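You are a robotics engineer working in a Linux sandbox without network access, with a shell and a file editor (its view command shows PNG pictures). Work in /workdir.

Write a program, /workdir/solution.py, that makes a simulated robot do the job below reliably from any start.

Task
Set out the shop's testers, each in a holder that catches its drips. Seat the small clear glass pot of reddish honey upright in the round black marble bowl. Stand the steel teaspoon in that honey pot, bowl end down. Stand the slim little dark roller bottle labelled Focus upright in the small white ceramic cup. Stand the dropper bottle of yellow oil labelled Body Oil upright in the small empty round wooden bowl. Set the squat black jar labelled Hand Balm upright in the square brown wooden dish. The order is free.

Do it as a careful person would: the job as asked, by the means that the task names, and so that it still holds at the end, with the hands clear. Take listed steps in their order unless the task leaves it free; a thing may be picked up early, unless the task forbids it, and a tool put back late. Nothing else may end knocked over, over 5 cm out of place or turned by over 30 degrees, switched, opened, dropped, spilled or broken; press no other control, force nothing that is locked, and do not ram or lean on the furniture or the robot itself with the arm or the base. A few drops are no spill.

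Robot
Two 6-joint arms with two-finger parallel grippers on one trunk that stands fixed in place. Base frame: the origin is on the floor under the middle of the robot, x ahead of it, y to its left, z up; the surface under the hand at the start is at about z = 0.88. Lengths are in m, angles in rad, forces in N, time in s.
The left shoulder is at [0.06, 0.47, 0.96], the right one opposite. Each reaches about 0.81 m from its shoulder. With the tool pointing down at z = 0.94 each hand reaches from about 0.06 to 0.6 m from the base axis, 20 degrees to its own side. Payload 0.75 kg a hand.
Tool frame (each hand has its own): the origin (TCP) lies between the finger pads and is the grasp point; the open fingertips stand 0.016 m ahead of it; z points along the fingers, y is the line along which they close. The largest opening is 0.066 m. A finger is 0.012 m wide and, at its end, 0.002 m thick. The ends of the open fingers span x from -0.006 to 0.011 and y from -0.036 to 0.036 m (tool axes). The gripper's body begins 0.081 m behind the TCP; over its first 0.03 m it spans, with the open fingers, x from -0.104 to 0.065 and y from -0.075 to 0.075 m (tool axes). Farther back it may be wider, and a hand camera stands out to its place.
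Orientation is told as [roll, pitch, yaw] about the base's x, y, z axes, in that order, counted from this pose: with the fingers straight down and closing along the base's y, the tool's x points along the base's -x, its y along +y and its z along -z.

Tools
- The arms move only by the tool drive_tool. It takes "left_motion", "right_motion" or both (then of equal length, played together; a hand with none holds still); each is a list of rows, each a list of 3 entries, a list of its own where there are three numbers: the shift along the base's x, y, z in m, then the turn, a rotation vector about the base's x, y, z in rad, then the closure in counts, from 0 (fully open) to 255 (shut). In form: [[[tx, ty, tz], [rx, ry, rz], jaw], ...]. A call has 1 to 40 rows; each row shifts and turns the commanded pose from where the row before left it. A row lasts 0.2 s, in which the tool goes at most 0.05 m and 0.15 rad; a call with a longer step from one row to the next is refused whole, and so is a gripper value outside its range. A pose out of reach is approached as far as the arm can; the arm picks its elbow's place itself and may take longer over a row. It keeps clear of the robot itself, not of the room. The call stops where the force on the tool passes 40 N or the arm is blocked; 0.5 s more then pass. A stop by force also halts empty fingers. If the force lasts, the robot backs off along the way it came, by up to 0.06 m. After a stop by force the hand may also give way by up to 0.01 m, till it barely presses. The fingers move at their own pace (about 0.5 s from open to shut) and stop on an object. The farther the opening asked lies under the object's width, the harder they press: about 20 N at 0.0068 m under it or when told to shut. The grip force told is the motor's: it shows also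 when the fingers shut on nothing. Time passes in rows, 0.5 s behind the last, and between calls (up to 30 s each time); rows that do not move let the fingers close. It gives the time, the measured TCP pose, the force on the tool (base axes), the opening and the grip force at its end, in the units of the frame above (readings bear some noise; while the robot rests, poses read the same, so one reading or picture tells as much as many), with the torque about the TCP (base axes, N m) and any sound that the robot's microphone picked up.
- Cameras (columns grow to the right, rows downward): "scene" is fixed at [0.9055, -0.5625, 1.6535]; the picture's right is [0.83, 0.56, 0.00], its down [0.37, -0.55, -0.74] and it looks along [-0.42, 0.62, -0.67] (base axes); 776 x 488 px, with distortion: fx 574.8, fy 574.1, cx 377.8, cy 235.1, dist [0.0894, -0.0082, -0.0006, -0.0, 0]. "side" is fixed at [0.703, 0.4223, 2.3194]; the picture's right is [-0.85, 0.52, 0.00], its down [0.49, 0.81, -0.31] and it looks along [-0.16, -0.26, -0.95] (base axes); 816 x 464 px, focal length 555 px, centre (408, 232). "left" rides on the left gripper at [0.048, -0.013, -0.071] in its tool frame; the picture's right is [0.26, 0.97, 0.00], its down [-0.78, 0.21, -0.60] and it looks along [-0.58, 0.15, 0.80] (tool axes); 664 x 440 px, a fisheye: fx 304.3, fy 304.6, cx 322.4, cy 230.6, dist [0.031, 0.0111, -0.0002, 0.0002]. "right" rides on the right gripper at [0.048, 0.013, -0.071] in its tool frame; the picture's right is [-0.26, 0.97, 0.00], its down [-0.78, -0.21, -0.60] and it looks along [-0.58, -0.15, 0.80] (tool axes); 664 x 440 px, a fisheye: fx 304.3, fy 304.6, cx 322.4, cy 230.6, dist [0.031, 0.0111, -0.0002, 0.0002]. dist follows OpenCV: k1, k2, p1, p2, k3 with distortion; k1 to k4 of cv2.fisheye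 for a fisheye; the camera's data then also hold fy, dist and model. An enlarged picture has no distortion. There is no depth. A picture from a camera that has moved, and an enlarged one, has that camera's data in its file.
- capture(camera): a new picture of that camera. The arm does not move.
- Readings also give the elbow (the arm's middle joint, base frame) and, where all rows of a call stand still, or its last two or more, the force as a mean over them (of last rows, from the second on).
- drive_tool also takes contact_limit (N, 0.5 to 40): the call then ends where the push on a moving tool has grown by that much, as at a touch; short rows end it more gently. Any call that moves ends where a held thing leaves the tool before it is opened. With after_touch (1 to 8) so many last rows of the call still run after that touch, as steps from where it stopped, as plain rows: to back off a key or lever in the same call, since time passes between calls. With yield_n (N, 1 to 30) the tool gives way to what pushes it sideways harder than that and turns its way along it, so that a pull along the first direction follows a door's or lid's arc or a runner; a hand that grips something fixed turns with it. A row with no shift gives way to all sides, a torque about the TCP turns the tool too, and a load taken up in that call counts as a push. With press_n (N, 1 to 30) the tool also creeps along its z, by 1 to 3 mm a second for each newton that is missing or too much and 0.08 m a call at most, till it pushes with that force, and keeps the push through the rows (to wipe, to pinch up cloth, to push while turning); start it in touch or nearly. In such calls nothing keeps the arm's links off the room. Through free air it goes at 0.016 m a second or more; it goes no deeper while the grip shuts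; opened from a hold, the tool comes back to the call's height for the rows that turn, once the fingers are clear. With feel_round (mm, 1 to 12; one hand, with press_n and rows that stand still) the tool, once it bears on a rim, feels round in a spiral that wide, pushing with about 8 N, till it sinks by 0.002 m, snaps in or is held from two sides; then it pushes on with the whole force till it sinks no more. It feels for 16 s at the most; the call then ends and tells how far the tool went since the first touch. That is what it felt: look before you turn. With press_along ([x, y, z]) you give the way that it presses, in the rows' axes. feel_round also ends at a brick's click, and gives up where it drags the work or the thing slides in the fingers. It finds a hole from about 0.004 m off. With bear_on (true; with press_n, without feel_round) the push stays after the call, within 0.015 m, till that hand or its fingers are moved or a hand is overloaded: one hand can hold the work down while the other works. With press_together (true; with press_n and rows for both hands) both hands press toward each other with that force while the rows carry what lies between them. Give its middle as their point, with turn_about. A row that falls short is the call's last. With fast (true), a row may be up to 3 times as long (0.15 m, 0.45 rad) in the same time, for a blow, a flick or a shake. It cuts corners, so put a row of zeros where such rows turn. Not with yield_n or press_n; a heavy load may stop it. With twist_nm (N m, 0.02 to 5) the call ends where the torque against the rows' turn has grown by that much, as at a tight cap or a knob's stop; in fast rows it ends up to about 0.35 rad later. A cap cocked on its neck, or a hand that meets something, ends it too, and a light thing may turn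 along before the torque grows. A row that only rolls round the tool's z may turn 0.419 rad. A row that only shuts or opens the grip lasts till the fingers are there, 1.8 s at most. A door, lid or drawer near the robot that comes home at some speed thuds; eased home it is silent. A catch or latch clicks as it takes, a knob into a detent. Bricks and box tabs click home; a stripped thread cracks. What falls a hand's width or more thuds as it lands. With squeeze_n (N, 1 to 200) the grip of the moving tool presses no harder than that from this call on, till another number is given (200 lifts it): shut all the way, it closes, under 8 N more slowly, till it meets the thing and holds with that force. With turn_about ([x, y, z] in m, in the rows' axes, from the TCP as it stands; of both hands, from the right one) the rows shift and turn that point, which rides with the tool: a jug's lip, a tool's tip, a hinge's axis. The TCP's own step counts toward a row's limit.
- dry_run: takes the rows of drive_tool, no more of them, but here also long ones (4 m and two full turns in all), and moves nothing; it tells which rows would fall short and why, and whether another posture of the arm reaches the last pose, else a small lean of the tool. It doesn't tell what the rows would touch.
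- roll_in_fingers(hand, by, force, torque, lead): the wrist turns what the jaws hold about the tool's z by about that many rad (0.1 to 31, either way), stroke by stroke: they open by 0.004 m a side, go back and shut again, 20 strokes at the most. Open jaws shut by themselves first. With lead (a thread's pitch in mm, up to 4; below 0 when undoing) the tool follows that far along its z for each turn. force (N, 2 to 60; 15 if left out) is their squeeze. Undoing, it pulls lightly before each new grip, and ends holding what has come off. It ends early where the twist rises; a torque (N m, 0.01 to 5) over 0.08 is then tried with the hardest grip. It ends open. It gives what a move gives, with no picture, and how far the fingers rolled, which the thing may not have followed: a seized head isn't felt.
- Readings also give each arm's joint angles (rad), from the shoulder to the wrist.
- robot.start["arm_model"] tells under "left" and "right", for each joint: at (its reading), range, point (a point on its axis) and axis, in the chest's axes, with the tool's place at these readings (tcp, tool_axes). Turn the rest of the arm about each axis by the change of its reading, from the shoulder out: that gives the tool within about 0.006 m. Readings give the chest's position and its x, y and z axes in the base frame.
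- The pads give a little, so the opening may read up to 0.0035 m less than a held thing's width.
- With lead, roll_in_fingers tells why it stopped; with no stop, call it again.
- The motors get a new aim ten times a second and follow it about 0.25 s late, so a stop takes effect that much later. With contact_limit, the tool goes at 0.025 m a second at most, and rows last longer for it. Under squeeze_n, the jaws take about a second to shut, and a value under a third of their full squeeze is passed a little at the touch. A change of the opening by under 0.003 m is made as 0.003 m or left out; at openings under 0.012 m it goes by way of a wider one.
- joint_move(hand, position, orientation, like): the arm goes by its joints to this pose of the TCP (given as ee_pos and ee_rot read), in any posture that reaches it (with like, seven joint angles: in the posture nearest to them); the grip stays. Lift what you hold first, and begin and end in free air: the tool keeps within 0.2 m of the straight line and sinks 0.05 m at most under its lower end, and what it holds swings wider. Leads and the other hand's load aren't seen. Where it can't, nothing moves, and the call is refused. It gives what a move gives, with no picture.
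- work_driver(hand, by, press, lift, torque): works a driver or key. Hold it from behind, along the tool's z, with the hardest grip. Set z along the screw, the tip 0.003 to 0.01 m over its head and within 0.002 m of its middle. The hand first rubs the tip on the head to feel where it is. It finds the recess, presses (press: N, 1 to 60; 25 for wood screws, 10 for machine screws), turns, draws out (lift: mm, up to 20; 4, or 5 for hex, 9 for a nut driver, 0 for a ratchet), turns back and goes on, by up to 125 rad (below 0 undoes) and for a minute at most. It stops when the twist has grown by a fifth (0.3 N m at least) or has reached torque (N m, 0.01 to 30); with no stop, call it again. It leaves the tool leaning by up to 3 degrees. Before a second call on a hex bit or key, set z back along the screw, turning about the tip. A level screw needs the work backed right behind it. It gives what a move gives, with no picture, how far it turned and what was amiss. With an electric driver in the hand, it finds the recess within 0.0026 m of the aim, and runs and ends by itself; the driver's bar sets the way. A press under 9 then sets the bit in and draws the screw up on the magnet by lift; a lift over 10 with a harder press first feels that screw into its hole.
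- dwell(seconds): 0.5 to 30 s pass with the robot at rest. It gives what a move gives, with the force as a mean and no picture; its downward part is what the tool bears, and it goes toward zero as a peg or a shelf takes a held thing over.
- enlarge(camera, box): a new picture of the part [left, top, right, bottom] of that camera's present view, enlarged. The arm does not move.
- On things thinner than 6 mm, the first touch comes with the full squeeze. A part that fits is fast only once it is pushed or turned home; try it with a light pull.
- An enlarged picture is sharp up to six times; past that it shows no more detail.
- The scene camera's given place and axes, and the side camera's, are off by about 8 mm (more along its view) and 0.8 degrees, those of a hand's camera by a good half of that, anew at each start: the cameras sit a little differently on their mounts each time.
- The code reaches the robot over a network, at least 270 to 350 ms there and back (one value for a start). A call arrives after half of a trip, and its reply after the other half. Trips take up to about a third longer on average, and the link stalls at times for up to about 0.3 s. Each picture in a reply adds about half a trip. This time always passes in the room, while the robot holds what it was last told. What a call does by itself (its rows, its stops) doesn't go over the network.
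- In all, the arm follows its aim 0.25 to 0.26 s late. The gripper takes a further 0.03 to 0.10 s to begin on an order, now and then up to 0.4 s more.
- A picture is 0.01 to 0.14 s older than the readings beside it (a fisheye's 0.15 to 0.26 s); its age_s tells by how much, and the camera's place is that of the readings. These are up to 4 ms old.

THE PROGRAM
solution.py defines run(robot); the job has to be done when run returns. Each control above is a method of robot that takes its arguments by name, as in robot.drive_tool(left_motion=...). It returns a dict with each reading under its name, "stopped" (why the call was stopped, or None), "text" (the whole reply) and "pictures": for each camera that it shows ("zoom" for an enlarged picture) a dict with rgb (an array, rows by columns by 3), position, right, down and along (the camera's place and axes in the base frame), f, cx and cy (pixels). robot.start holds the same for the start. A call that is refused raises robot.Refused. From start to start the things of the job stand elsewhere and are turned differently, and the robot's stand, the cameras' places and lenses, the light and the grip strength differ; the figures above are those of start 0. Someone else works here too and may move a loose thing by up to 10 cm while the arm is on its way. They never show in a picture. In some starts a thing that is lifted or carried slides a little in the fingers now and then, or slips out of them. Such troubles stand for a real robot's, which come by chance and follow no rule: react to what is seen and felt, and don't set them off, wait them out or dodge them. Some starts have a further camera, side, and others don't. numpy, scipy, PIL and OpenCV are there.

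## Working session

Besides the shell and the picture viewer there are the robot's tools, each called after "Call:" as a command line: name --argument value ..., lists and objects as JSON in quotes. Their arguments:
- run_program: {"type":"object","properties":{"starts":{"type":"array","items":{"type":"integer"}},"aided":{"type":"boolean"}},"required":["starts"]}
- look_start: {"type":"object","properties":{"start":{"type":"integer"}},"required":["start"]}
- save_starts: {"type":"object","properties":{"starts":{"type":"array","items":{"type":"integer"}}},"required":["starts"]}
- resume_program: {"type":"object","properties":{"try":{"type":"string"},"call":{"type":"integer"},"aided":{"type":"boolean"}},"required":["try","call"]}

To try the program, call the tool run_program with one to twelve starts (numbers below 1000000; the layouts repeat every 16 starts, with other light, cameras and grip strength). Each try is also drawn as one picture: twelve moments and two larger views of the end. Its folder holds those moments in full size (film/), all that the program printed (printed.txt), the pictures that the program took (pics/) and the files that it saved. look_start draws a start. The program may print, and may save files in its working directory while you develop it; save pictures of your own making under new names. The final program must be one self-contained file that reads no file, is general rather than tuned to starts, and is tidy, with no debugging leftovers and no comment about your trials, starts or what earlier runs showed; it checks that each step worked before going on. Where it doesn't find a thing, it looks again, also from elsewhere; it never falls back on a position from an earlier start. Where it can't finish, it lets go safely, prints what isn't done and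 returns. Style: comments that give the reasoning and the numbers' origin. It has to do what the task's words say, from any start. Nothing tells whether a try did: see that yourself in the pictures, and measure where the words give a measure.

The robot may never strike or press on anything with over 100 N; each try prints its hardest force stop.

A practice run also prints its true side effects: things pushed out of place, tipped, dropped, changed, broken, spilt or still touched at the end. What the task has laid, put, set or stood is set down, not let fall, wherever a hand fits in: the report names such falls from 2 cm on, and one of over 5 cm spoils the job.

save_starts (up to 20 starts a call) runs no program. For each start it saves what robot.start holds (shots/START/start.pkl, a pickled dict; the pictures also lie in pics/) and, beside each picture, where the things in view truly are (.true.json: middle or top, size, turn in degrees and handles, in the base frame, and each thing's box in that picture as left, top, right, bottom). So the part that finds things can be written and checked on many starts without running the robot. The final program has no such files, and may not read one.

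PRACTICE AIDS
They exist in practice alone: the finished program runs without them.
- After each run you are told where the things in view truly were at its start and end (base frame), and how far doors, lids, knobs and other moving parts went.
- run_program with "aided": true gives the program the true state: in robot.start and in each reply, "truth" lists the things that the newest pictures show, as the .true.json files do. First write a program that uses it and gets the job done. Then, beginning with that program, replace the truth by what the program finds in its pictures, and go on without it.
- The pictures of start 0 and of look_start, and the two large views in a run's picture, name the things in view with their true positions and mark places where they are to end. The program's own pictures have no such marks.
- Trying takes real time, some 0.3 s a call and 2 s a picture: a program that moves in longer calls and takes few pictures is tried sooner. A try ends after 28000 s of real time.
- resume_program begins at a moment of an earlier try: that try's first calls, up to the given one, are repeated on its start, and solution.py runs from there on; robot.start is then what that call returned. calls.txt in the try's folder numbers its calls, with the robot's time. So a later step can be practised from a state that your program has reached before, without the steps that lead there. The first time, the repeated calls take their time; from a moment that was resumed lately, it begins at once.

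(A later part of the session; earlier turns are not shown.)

View /workdir/v/scenes0.jpg

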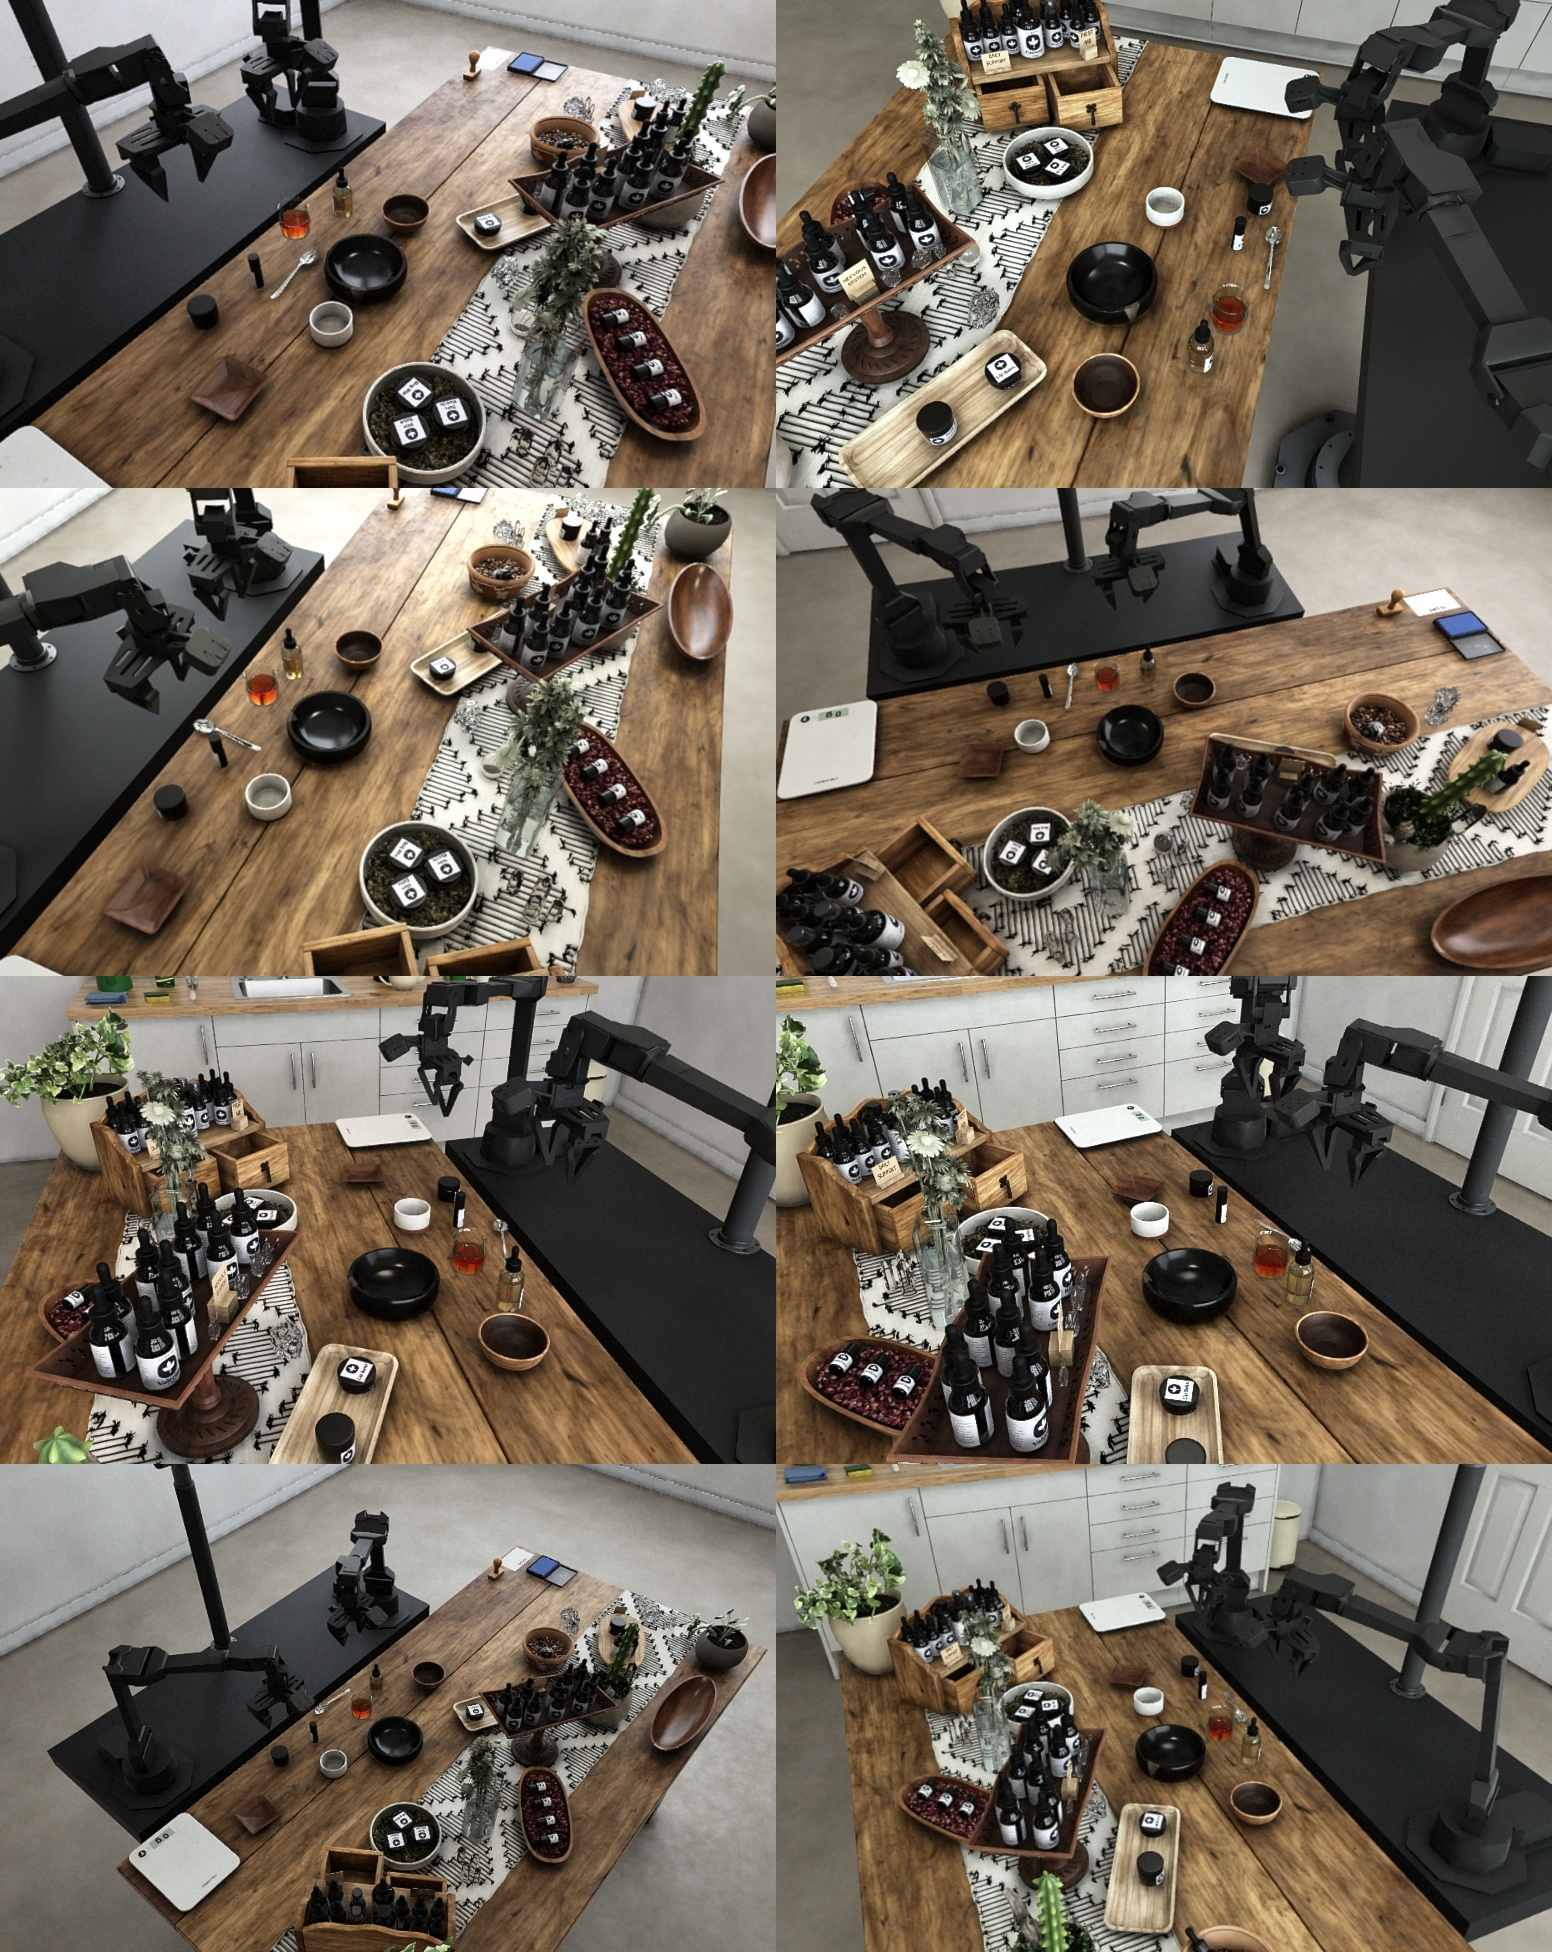

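View /workdir/v/scenes1.jpg

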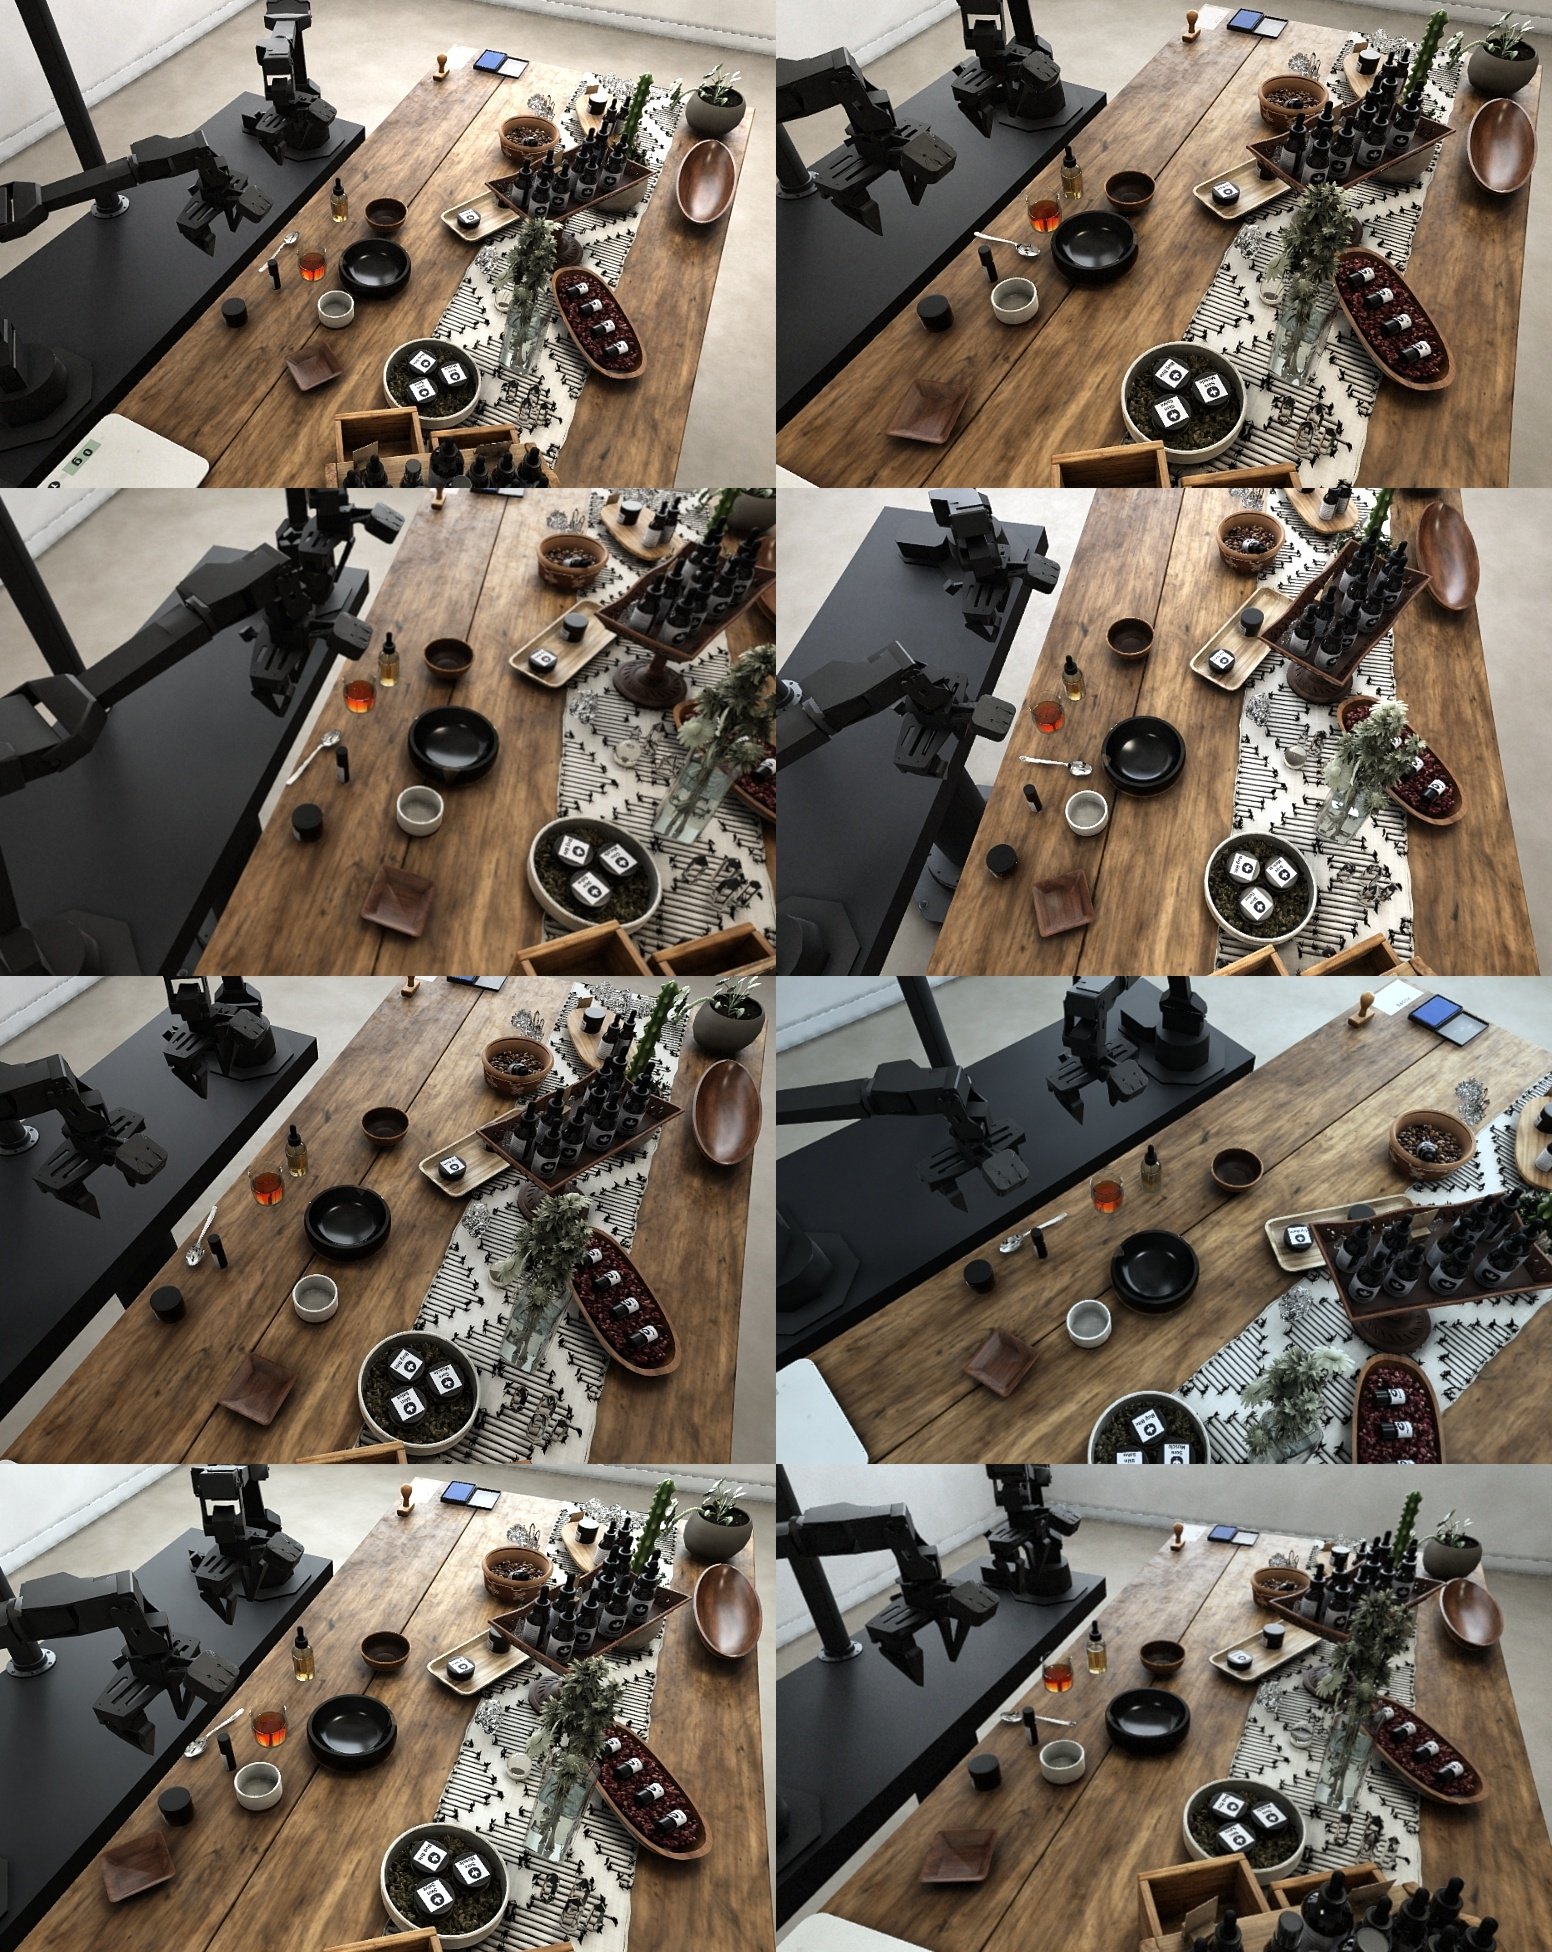

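```bash
cd /workdir; python3 -c "
import cv2,numpy as np
ims=[]
for s in (0,1,2,3):
    for c in ('left','right'): ims.append(cv2.imread(f'shots/{s}/pics/000_{c}.png'))
cv2.imwrite(f'v/hands0.jpg',np.vstack([np.hstack(ims[i:i+2]) for i in range(0,8,2)]))
"; cat shots/1/pics/000_left.json shots/2/pics/000_left.json shots/2/pics/000_side.json shots/1/pics/000_side.json
```

```text
{"position": [0.2174, 0.1068, 1.1605], "right": [-0.2567, 0.9665, 0.0111], "down": [0.778, 0.1998, 0.5956], "along": [0.5735, 0.1614, -0.8032], "f": 304.3, "cx": 322.4, "cy": 230.6, "fy": 304.6, "dist": [0.031, 0.0111, -0.0002, 0.0002], "model": "fisheye", "age_s": 0.221}{"position": [0.2364, 0.049, 1.1587], "right": [-0.2554, 0.9667, 0.0158], "down": [0.7801, 0.1964, 0.5941], "along": [0.5712, 0.164, -0.8042], "f": 304.3, "cx": 322.4, "cy": 230.6, "fy": 304.6, "dist": [0.031, 0.0111, -0.0002, 0.0002], "model": "fisheye", "age_s": 0.182}{"position": [0.8292, 0.195, 1.9296], "right": [-0.3757, 0.9267, 0.0], "down": [0.8596, 0.3485, -0.3738], "along": [-0.3464, -0.1404, -0.9275], "f": 374.5, "cx": 408.0, "cy": 232.0, "age_s": 0.044}{"position": [0.5567, 0.0585, 2.0398], "right": [0.0, -0.9993, -0.0378], "down": [-1.0, 0.0003, -0.0076], "along": [0.0076, 0.0378, -0.9993], "f": 367.6, "cx": 408.0, "cy": 232.0, "age_s": 0.078}
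```

View /workdir/v/hands0.jpg

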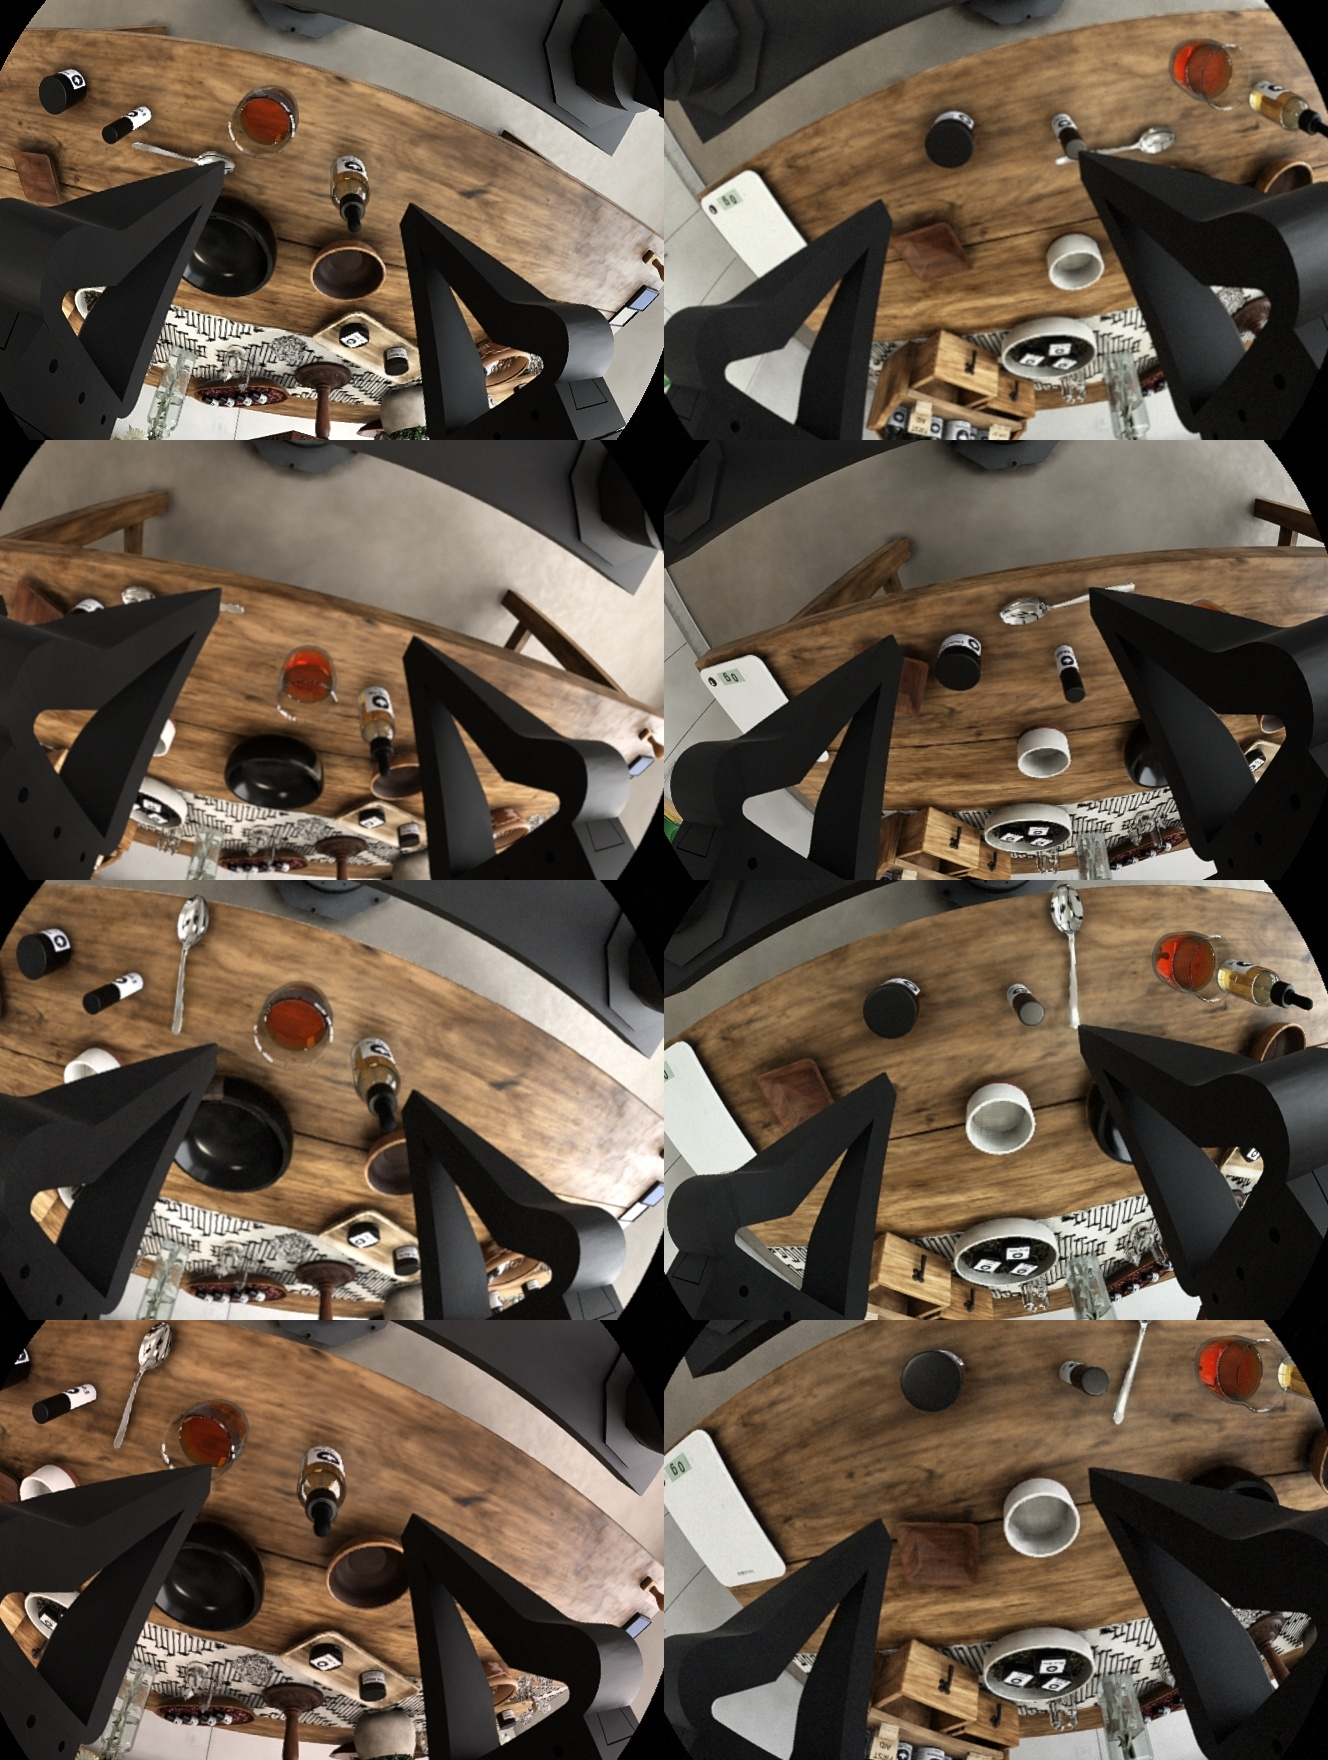

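```bash
cd /workdir; cat > solution.py <<'E'
import numpy as np, pickle, time
from scipy.spatial.transform import Rotation as Rot
def run(robot):
    log=[]
    def rec(tag,r):
        log.append((tag,r))
        print(tag,r.get('t'),list(r.get('pictures',{})),r.get('right_ee_pos'),r.get('right_ee_rot'),r.get('right_force'),r.get('right_opening'),r.get('stopped'))
        return r
    s=rec('start',robot.start)
    print([k for k in s]); print(type(s['truth']), str(s['truth'])[:600])
    for name,box in [('honey',[255,185,335,245]),('dropper',[300,160,390,225]),('spoon',[235,240,335,310]),('jar',[170,280,250,340]),('bowl',[315,225,420,310])]:
        r=rec('zoom_'+name,robot.enlarge(camera='scene',box=box))
    print(r['text'], {k:(v if k!='rgb' else v.shape) for k,v in r['pictures']['zoom'].items()})
    Z=[0,0,0]
    r=rec('still',robot.drive_tool(right_motion=[[Z,Z,0]]))
    print(r['text']); print([k for k in r])
    r=rec('still',robot.drive_tool(right_motion=[[Z,Z,0]]))
    for d in ([0.04,0,0],[0,0,0],[-0.04,0,0],[0,0.04,0],[0,-0.04,0],[0,0,-0.04],[0,0,0.04],[0.002,0,0],[0.002,0,0],[0.002,0,0],[-0.002,0,0],[-0.002,0,0],[-0.002,0,0]):
        r=rec(str(d),robot.drive_tool(right_motion=[[d,Z,0]]))
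    r=rec('dwell',robot.dwell(seconds=1))
    r=rec('cap',robot.capture(camera='right'))
    print(r['text']); print([k for k in r])
    r=robot.dry_run(right_motion=[[[0.5,0.3,0],Z,0]])
    print(r)
    pickle.dump(log,open('log.pkl','wb'))
E
```

```text
(no output)
```

Call:
run_program --starts '[0]' --aided true

```text
start 0: the program ran to its end; ended at 21 s after 23 calls; force stops 0; side effects: none; picture: runs/002_start0/film.png
truly, at the start (base frame, m): glass honey pot middle [0.294, 0.081, 0.914], turned 113.0 degrees; black marble bowl top [0.483, 0.052, 0.899], turned -2.0 degrees; roller bottle middle [0.33, -0.07, 0.909], turned -90.0 degrees; cup top [0.508, -0.086, 0.885], turned 55.0 degrees; dropper bottle middle [0.34, 0.18, 0.923], turned -90.0 degrees; small bowl top [0.465, 0.222, 0.887], turned -2.0 degrees; hand balm jar middle [0.31, -0.18, 0.899], turned -90.0 degrees; square wooden dish top [0.45, -0.262, 0.886], turned 95.0 degrees; teaspoon middle [0.37, -0.016, 0.887], turned 92.0 degrees; honey pot top [0.294, 0.081, 0.885], turned 113.0 degrees; carved pedestal tray middle [0.811, 0.291, 0.984], turned -120.0 degrees; small black cap middle [0.33, -0.07, 0.94], turned -90.0 degrees; dropper cap middle [0.34, 0.18, 0.944], turned -90.0 degrees; salve jar lid middle [0.31, -0.18, 0.915], turned -90.0 degrees; small wooden bowl middle [0.465, 0.222, 0.901], turned -2.0 degrees; square wooden dish middle [0.45, -0.262, 0.89], turned 95.0 degrees
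truly, at the end (base frame, m): glass honey pot middle [0.294, 0.081, 0.914], turned 113.0 degrees; black marble bowl top [0.483, 0.052, 0.899], turned -2.0 degrees; roller bottle middle [0.33, -0.07, 0.909], turned -90.0 degrees; cup top [0.508, -0.086, 0.885], turned 55.0 degrees; dropper bottle middle [0.34, 0.18, 0.923], turned -90.0 degrees; small bowl top [0.465, 0.222, 0.887], turned -2.0 degrees; hand balm jar middle [0.31, -0.18, 0.899], turned -90.0 degrees; square wooden dish top [0.45, -0.262, 0.886], turned 95.0 degrees; teaspoon middle [0.37, -0.016, 0.887], turned 92.0 degrees; honey pot top [0.294, 0.081, 0.885], turned 113.0 degrees; carved pedestal tray middle [0.811, 0.291, 0.984], turned -120.0 degrees; dropper cap middle [0.34, 0.18, 0.944], turned -90.0 degrees; small black cap middle [0.33, -0.07, 0.94], turned -90.0 degrees; salve jar lid middle [0.31, -0.18, 0.915], turned -90.0 degrees; small wooden bowl middle [0.465, 0.222, 0.901], turned -2.0 degrees; square wooden dish middle [0.45, -0.262, 0.89], turned 95.0 degrees
 'pictures']
{'stopped': None, 'text': 'right hand would fall short: row 1 (row 1: joint 5 at its end (1 is at the shoulder); short by 0.493 m and 0.0 rad; no clear posture reaches the last pose from here)', 'right hand would fall short': 'row 1 (row 1: joint 5 at its end (1 is at the shoulder); short by 0.493 m and 0.0 rad; no clear posture reaches the last pose from here)', 'truth': [{'name': 'glass honey pot', 'centre': [0.294, 0.081, 0.914], 'size': [0.062, 0.059, 0.067], 'yaw': 113.0, 'tilt': 0, 'foot_top_z': [0.88, 0.947]}, {'name': 'black marble bowl', 'top': [0.483, 0.052, 0.899], 'size': [0.067, 0.067], 'yaw': -2.0}, {'name': 'roller bottle', 'centre': [0.33, -0.07, 0.909], 'size': [0.02, 0.02, 0.058], 'yaw': -90.0,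 'tilt': 0, 'foot_top_z': [0.88, 0.938]}, {'name': 'cup', 'top': [0.508, -0.086, 0.885], 'size': [0.047, 0.047], 'yaw': 55.0}, {'name': 'dropper bottle', 'centre': [0.34, 0.18, 0.923], 'size': [0.041, 0.041, 0.087], 'yaw': -90.0, 'tilt': 0, 'foot_top_z': [0.88, 0.967]}, {'name': 'small bowl', 'top': [0.465, 0.222, 0.887], 'size': [0.046, 0.046], 'yaw': -2.0}, {'name': 'hand balm jar', 'centre': [0.31, -0.18, 0.899], 'size': [0.046, 0.045, 0.038], 'yaw': -90.0, 'tilt': 0, 'foot_top_z': [0.88, 0.918]}, {'name': 'square wooden dish', 'top': [0.45, -0.262, 0.886], 'size': [0.043, 0.043], 'yaw': 95.0}, {'name': 'teaspoon', 'centre': [0.37, -0.016, 0.887], 'size': [0.14, 0.029, 0.014], 'yaw': 92.0, 'tilt': 0, 'foot_top_z': [0.88, 0.894], 'handles': [[0.371, -0.035, 0.887]]}, {'name': 'honey pot', 'top': [0.294, 0.081, 0.885], 'size': [0.038, 0.038], 'yaw': 113.0}, {'name': 'carved pedestal tray', 'centre': [0.811, 0.291, 0.984], 'size': [0.299, 0.159, 0.206], 'yaw': -120.0, 'tilt': 0, 'foot_top_z': [0.881, 1.086]}, {'name': 'dropper cap', 'centre': [0.34, 0.18, 0.944], 'size': [0.025, 0.025, 0.107], 'yaw': -90.0, 'tilt': 0, 'foot_top_z': [0.891, 0.998]}, {'name': 'small black cap', 'centre': [0.33, -0.07, 0.94], 'size': [0.019, 0.019, 0.027], 'yaw': -90.0, 'tilt': 0, 'foot_top_z': [0.926, 0.953]}, {'name': 'salve jar lid', 'centre': [0.31, -0.18, 0.915], 'size': [0.048, 0.048, 0.012], 'yaw': -90.0, 'tilt': 0, 'foot_top_z': [0.909, 0.921]}, {'name': 'small wooden bowl', 'centre': [0.465, 0.222, 0.901], 'size': [0.1, 0.098, 0.041], 'yaw': -2.0, 'tilt': 0, 'foot_top_z': [0.88, 0.921]}, {'name': 'square wooden dish', 'centre': [0.45, -0.262, 0.89], 'size': [0.081, 0.081, 0.02], 'yaw': 95.0, 'tilt': 0, 'foot_top_z': [0.88, 0.9]}], 'pictures': {}}
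```

```bash
cd /workdir; ls; ls -R tries 2>/dev/null | head -60
```

```text
pics
runs
shots
solution.py
start0
summ.py
v
```

```bash
cd /workdir; ls -R runs | head -50; cut -c1-400 runs/002_start0/printed.txt | head -90; cat runs/002_start0/calls.txt | head -30 | cut -c1-200
```

```text
runs:
002_start0

runs/002_start0:
calls.txt
film
film.png
log.pkl
pics
printed.txt
solution.py

runs/002_start0/film:
00_0s.png
01_0s.png
02_6s.png
03_6s.png
04_6s.png
05_11s.png
06_11s.png
07_16s.png
08_16s.png
09_16s.png
10_21s.png
11_21s.png

runs/002_start0/pics:
000_left.json
000_left.png
000_right.json
000_right.png
000_scene.json
000_scene.png
000_side.json
000_side.png
001_zoom.json
001_zoom.png
002_zoom.json
002_zoom.png
003_zoom.json
003_zoom.png
004_zoom.json
004_zoom.png
005_zoom.json
005_zoom.png
025_right.json
025_right.png
start 0.0 ['scene', 'right', 'left', 'side'] [0.2649, -0.1183, 1.1176] [-0.011, 0.005, 0.002] [0.8, 0.5, 0.8] 0.066 None
['stopped', 'text', 't', 'left_ee_pos', 'left_ee_rot', 'left_force', 'left_ft_torque', 'left_opening', 'left_finger_force', 'left_joint angles', 'left_elbow', 'right_ee_pos', 'right_ee_rot', 'right_force', 'right_ft_torque', 'right_opening', 'right_finger_force', 'right_joint angles', 'right_elbow', 'chest position', 'chest axes', 'truth', 'pictures', 'arm_model']
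<class 'list'> [{'name': 'glass honey pot', 'centre': [0.294, 0.081, 0.914], 'size': [0.062, 0.059, 0.067], 'yaw': 113.0, 'tilt': 0, 'foot_top_z': [0.88, 0.947]}, {'name': 'black marble bowl', 'top': [0.483, 0.052, 0.899], 'size': [0.067, 0.067], 'yaw': -2.0}, {'name': 'roller bottle', 'centre': [0.33, -0.07, 0.909], 'size': [0.02, 0.02, 0.058], 'yaw': -90.0, 'tilt': 0, 'foot_top_z': [0.88, 0.938]
zoom_honey None ['zoom'] None None None None None
zoom_dropper None ['zoom'] None None None None None
zoom_spoon None ['zoom'] None None None None None
zoom_jar None ['zoom'] None None None None None
zoom_bowl None ['zoom'] None None None None None
5.74 times; it has an f, cx and cy of its own {'position': array([ 0.9055, -0.5625,  1.6535]), 'right': array([0.8285, 0.56  , 0.    ]), 'down': array([ 0.3749, -0.5546, -0.7428]), 'along': array([-0.416 ,  0.6154, -0.6695]), 'f': 3298.1, 'cx': 446.7, 'cy': 57.8, 'age_s': 0.033, 'rgb': (487, 776, 3)}
still 3.5 [] [0.265, -0.1183, 1.1179] [-0.011, 0.005, 0.002] [-2.5, -4.3, -3.9] 0.066 None
t: 3.5
left_ee_pos: [0.2592, 0.1306, 1.1251]
left_ee_rot: [0.009, 0.003, -0.002]
left_force: [-2.0, 5.7, -4.5]
left_mean force: [-2.24, 4.86, -4.12]
left_ft_torque: [-0.25, -0.09, -0.04]
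left_opening: 0.066
left_finger_force: 0.1
left_joint angles: [1.04, 0.157, 0.0, 1.15, 0.0, 1.843, 1.038]
left_elbow: [0.1139, 0.3792, 1.247]
right_ee_pos: [0.265, -0.1183, 1.1179]
right_ee_rot: [-0.011, 0.005, 0.002]
right_force: [-2.5, -4.3, -3.9]
right_mean force: [-2.31, -3.43, -3.52]
right_ft_torque: [0.14, -0.14, -0.05]
right_opening: 0.066
right_finger_force: 0.0
right_joint angles: [1.044, 0.204, 0.0, 1.112, 0.0, 1.838, 1.04]
right_elbow: [0.1199, -0.367, 1.2421]
right joints allow a turn about the tool's z of: [1.92, -4.014]
chest position: [0.0001, -0.0, 0.9601]
chest axes: [[1.0, 0.0, 0.0], [0.0, 1.0, 0.0], [0.0, 0.0, 1.0]]
['stopped', 'text', 't', 'left_ee_pos', 'left_ee_rot', 'left_force', 'left_mean force', 'left_ft_torque', 'left_opening', 'left_finger_force', 'left_joint angles', 'left_elbow', 'right_ee_pos', 'right_ee_rot', 'right_force', 'right_mean force', 'right_ft_torque', 'right_opening', 'right_finger_force', 'right_joint angles', 'right_elbow', "right joints allow a turn about the tool's z of", 'chest po
still 4.5 [] [0.265, -0.1183, 1.1179] [-0.011, 0.005, 0.002] [-1.9, -2.8, -2.2] 0.066 None
[0.04, 0, 0] 5.5 [] [0.301, -0.121, 1.1194] [-0.003, 0.002, 0.0] [-10.3, -15.2, -11.4] 0.066 None
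[0, 0, 0] 6.6 [] [0.3021, -0.1207, 1.1198] [-0.003, 0.002, 0.0] [-11.5, -15.1, -10.8] 0.066 None
[-0.04, 0, 0] 7.6 [] [0.2688, -0.1157, 1.1083] [-0.029, 0.017, 0.002] [10.6, 18.2, 8.9] 0.066 None
[0, 0.04, 0] 8.7 [] [0.2626, -0.0835, 1.1209] [-0.005, 0.002, 0.001] [-8.4, -16.3, -11.3] 0.066 None
[0, -0.04, 0] 9.7 [] [0.2655, -0.1137, 1.1098] [-0.028, 0.016, 0.0] [9.8, 17.2, 9.3] 0.066 None
[0, 0, -0.04] 10.8 [] [0.2642, -0.1168, 1.0705] [-0.032, 0.017, 0.0] [9.5, 17.9, 5.4] 0.066 None
[0, 0, 0.04] 11.8 [] [0.2625, -0.1201, 1.117] [-0.009, 0.003, 0.002] [-7.7, -10.7, -9.2] 0.066 None
[0.002, 0, 0] 12.8 [] [0.2646, -0.1206, 1.1211] [-0.003, 0.001, 0.001] [-9.7, -14.9, -11.8] 0.066 None
[0.002, 0, 0] 13.9 [] [0.2662, -0.1198, 1.1205] [-0.003, 0.001, 0.001] [-9.7, -14.2, -12.1] 0.066 None
[0.002, 0, 0] 14.9 [] [0.2678, -0.1204, 1.1205] [-0.003, 0.001, 0.0] [-7.2, -11.0, -7.6] 0.066 None
[-0.002, 0, 0] 15.9 [] [0.2684, -0.1207, 1.1199] [-0.005, 0.001, 0.0] [-4.6, -7.6, -4.2] 0.066 None
[-0.002, 0, 0] 17.0 [] [0.2678, -0.1201, 1.1198] [-0.005, 0.001, 0.001] [3.3, 2.3, 4.7] 0.066 None
[-0.002, 0, 0] 18.0 [] [0.2661, -0.1192, 1.1196] [-0.005, 0.003, 0.001] [4.8, 6.1, 7.7] 0.066 None
dwell 19.8 [] [0.2659, -0.1192, 1.1193] [-0.007, 0.004, 0.002] [1.4, 2.4, 3.5] 0.066 None
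cap None ['right'] None None None None None
taken
['stopped', 'text', 'taken', 'truth', 'pictures']
{'stopped': None, 'text': 'right hand would fall short: row 1 (row 1: joint 5 at its end (1 is at the shoulder); short by 0.493 m and 0.0 rad; no clear posture reaches the last pose from here)', 'right hand would fall short': 'row 1 (row 1: joint 5 at its end (1 is at the shoulder); short by 0.493 m and 0.0 rad; no clear posture reaches the last pose from here)', 'truth': [{'name': 'glass honey po
1 0.2 s enlarge
2 0.8 s enlarge
3 1.2 s enlarge
4 1.8 s enlarge
5 2.3 s enlarge
6 3.5 s drive_tool
7 4.5 s drive_tool
8 5.5 s drive_tool
9 6.6 s drive_tool
10 7.6 s drive_tool
11 8.7 s drive_tool
12 9.7 s drive_tool
13 10.8 s drive_tool
14 11.8 s drive_tool
15 12.8 s drive_tool
16 13.9 s drive_tool
17 14.9 s drive_tool
18 15.9 s drive_tool
19 17.0 s drive_tool
20 18.0 s drive_tool
21 19.8 s dwell
22 20.1 s capture
23 20.7 s dry_run
```

```bash
cd /workdir; python3 -c "
import cv2,numpy as np
ims=[cv2.resize(cv2.imread(f'runs/002_start0/pics/00{i}_zoom.png'),(660,480)) for i in range(1,6)]
ims.append(cv2.resize(cv2.imread('runs/002_start0/pics/025_right.png'),(660,480)))
cv2.imwrite(f'v/a.jpg',np.vstack([np.hstack(ims[i:i+3]) for i in range(0,6,3)]))
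"
```

```text
(no output)
```

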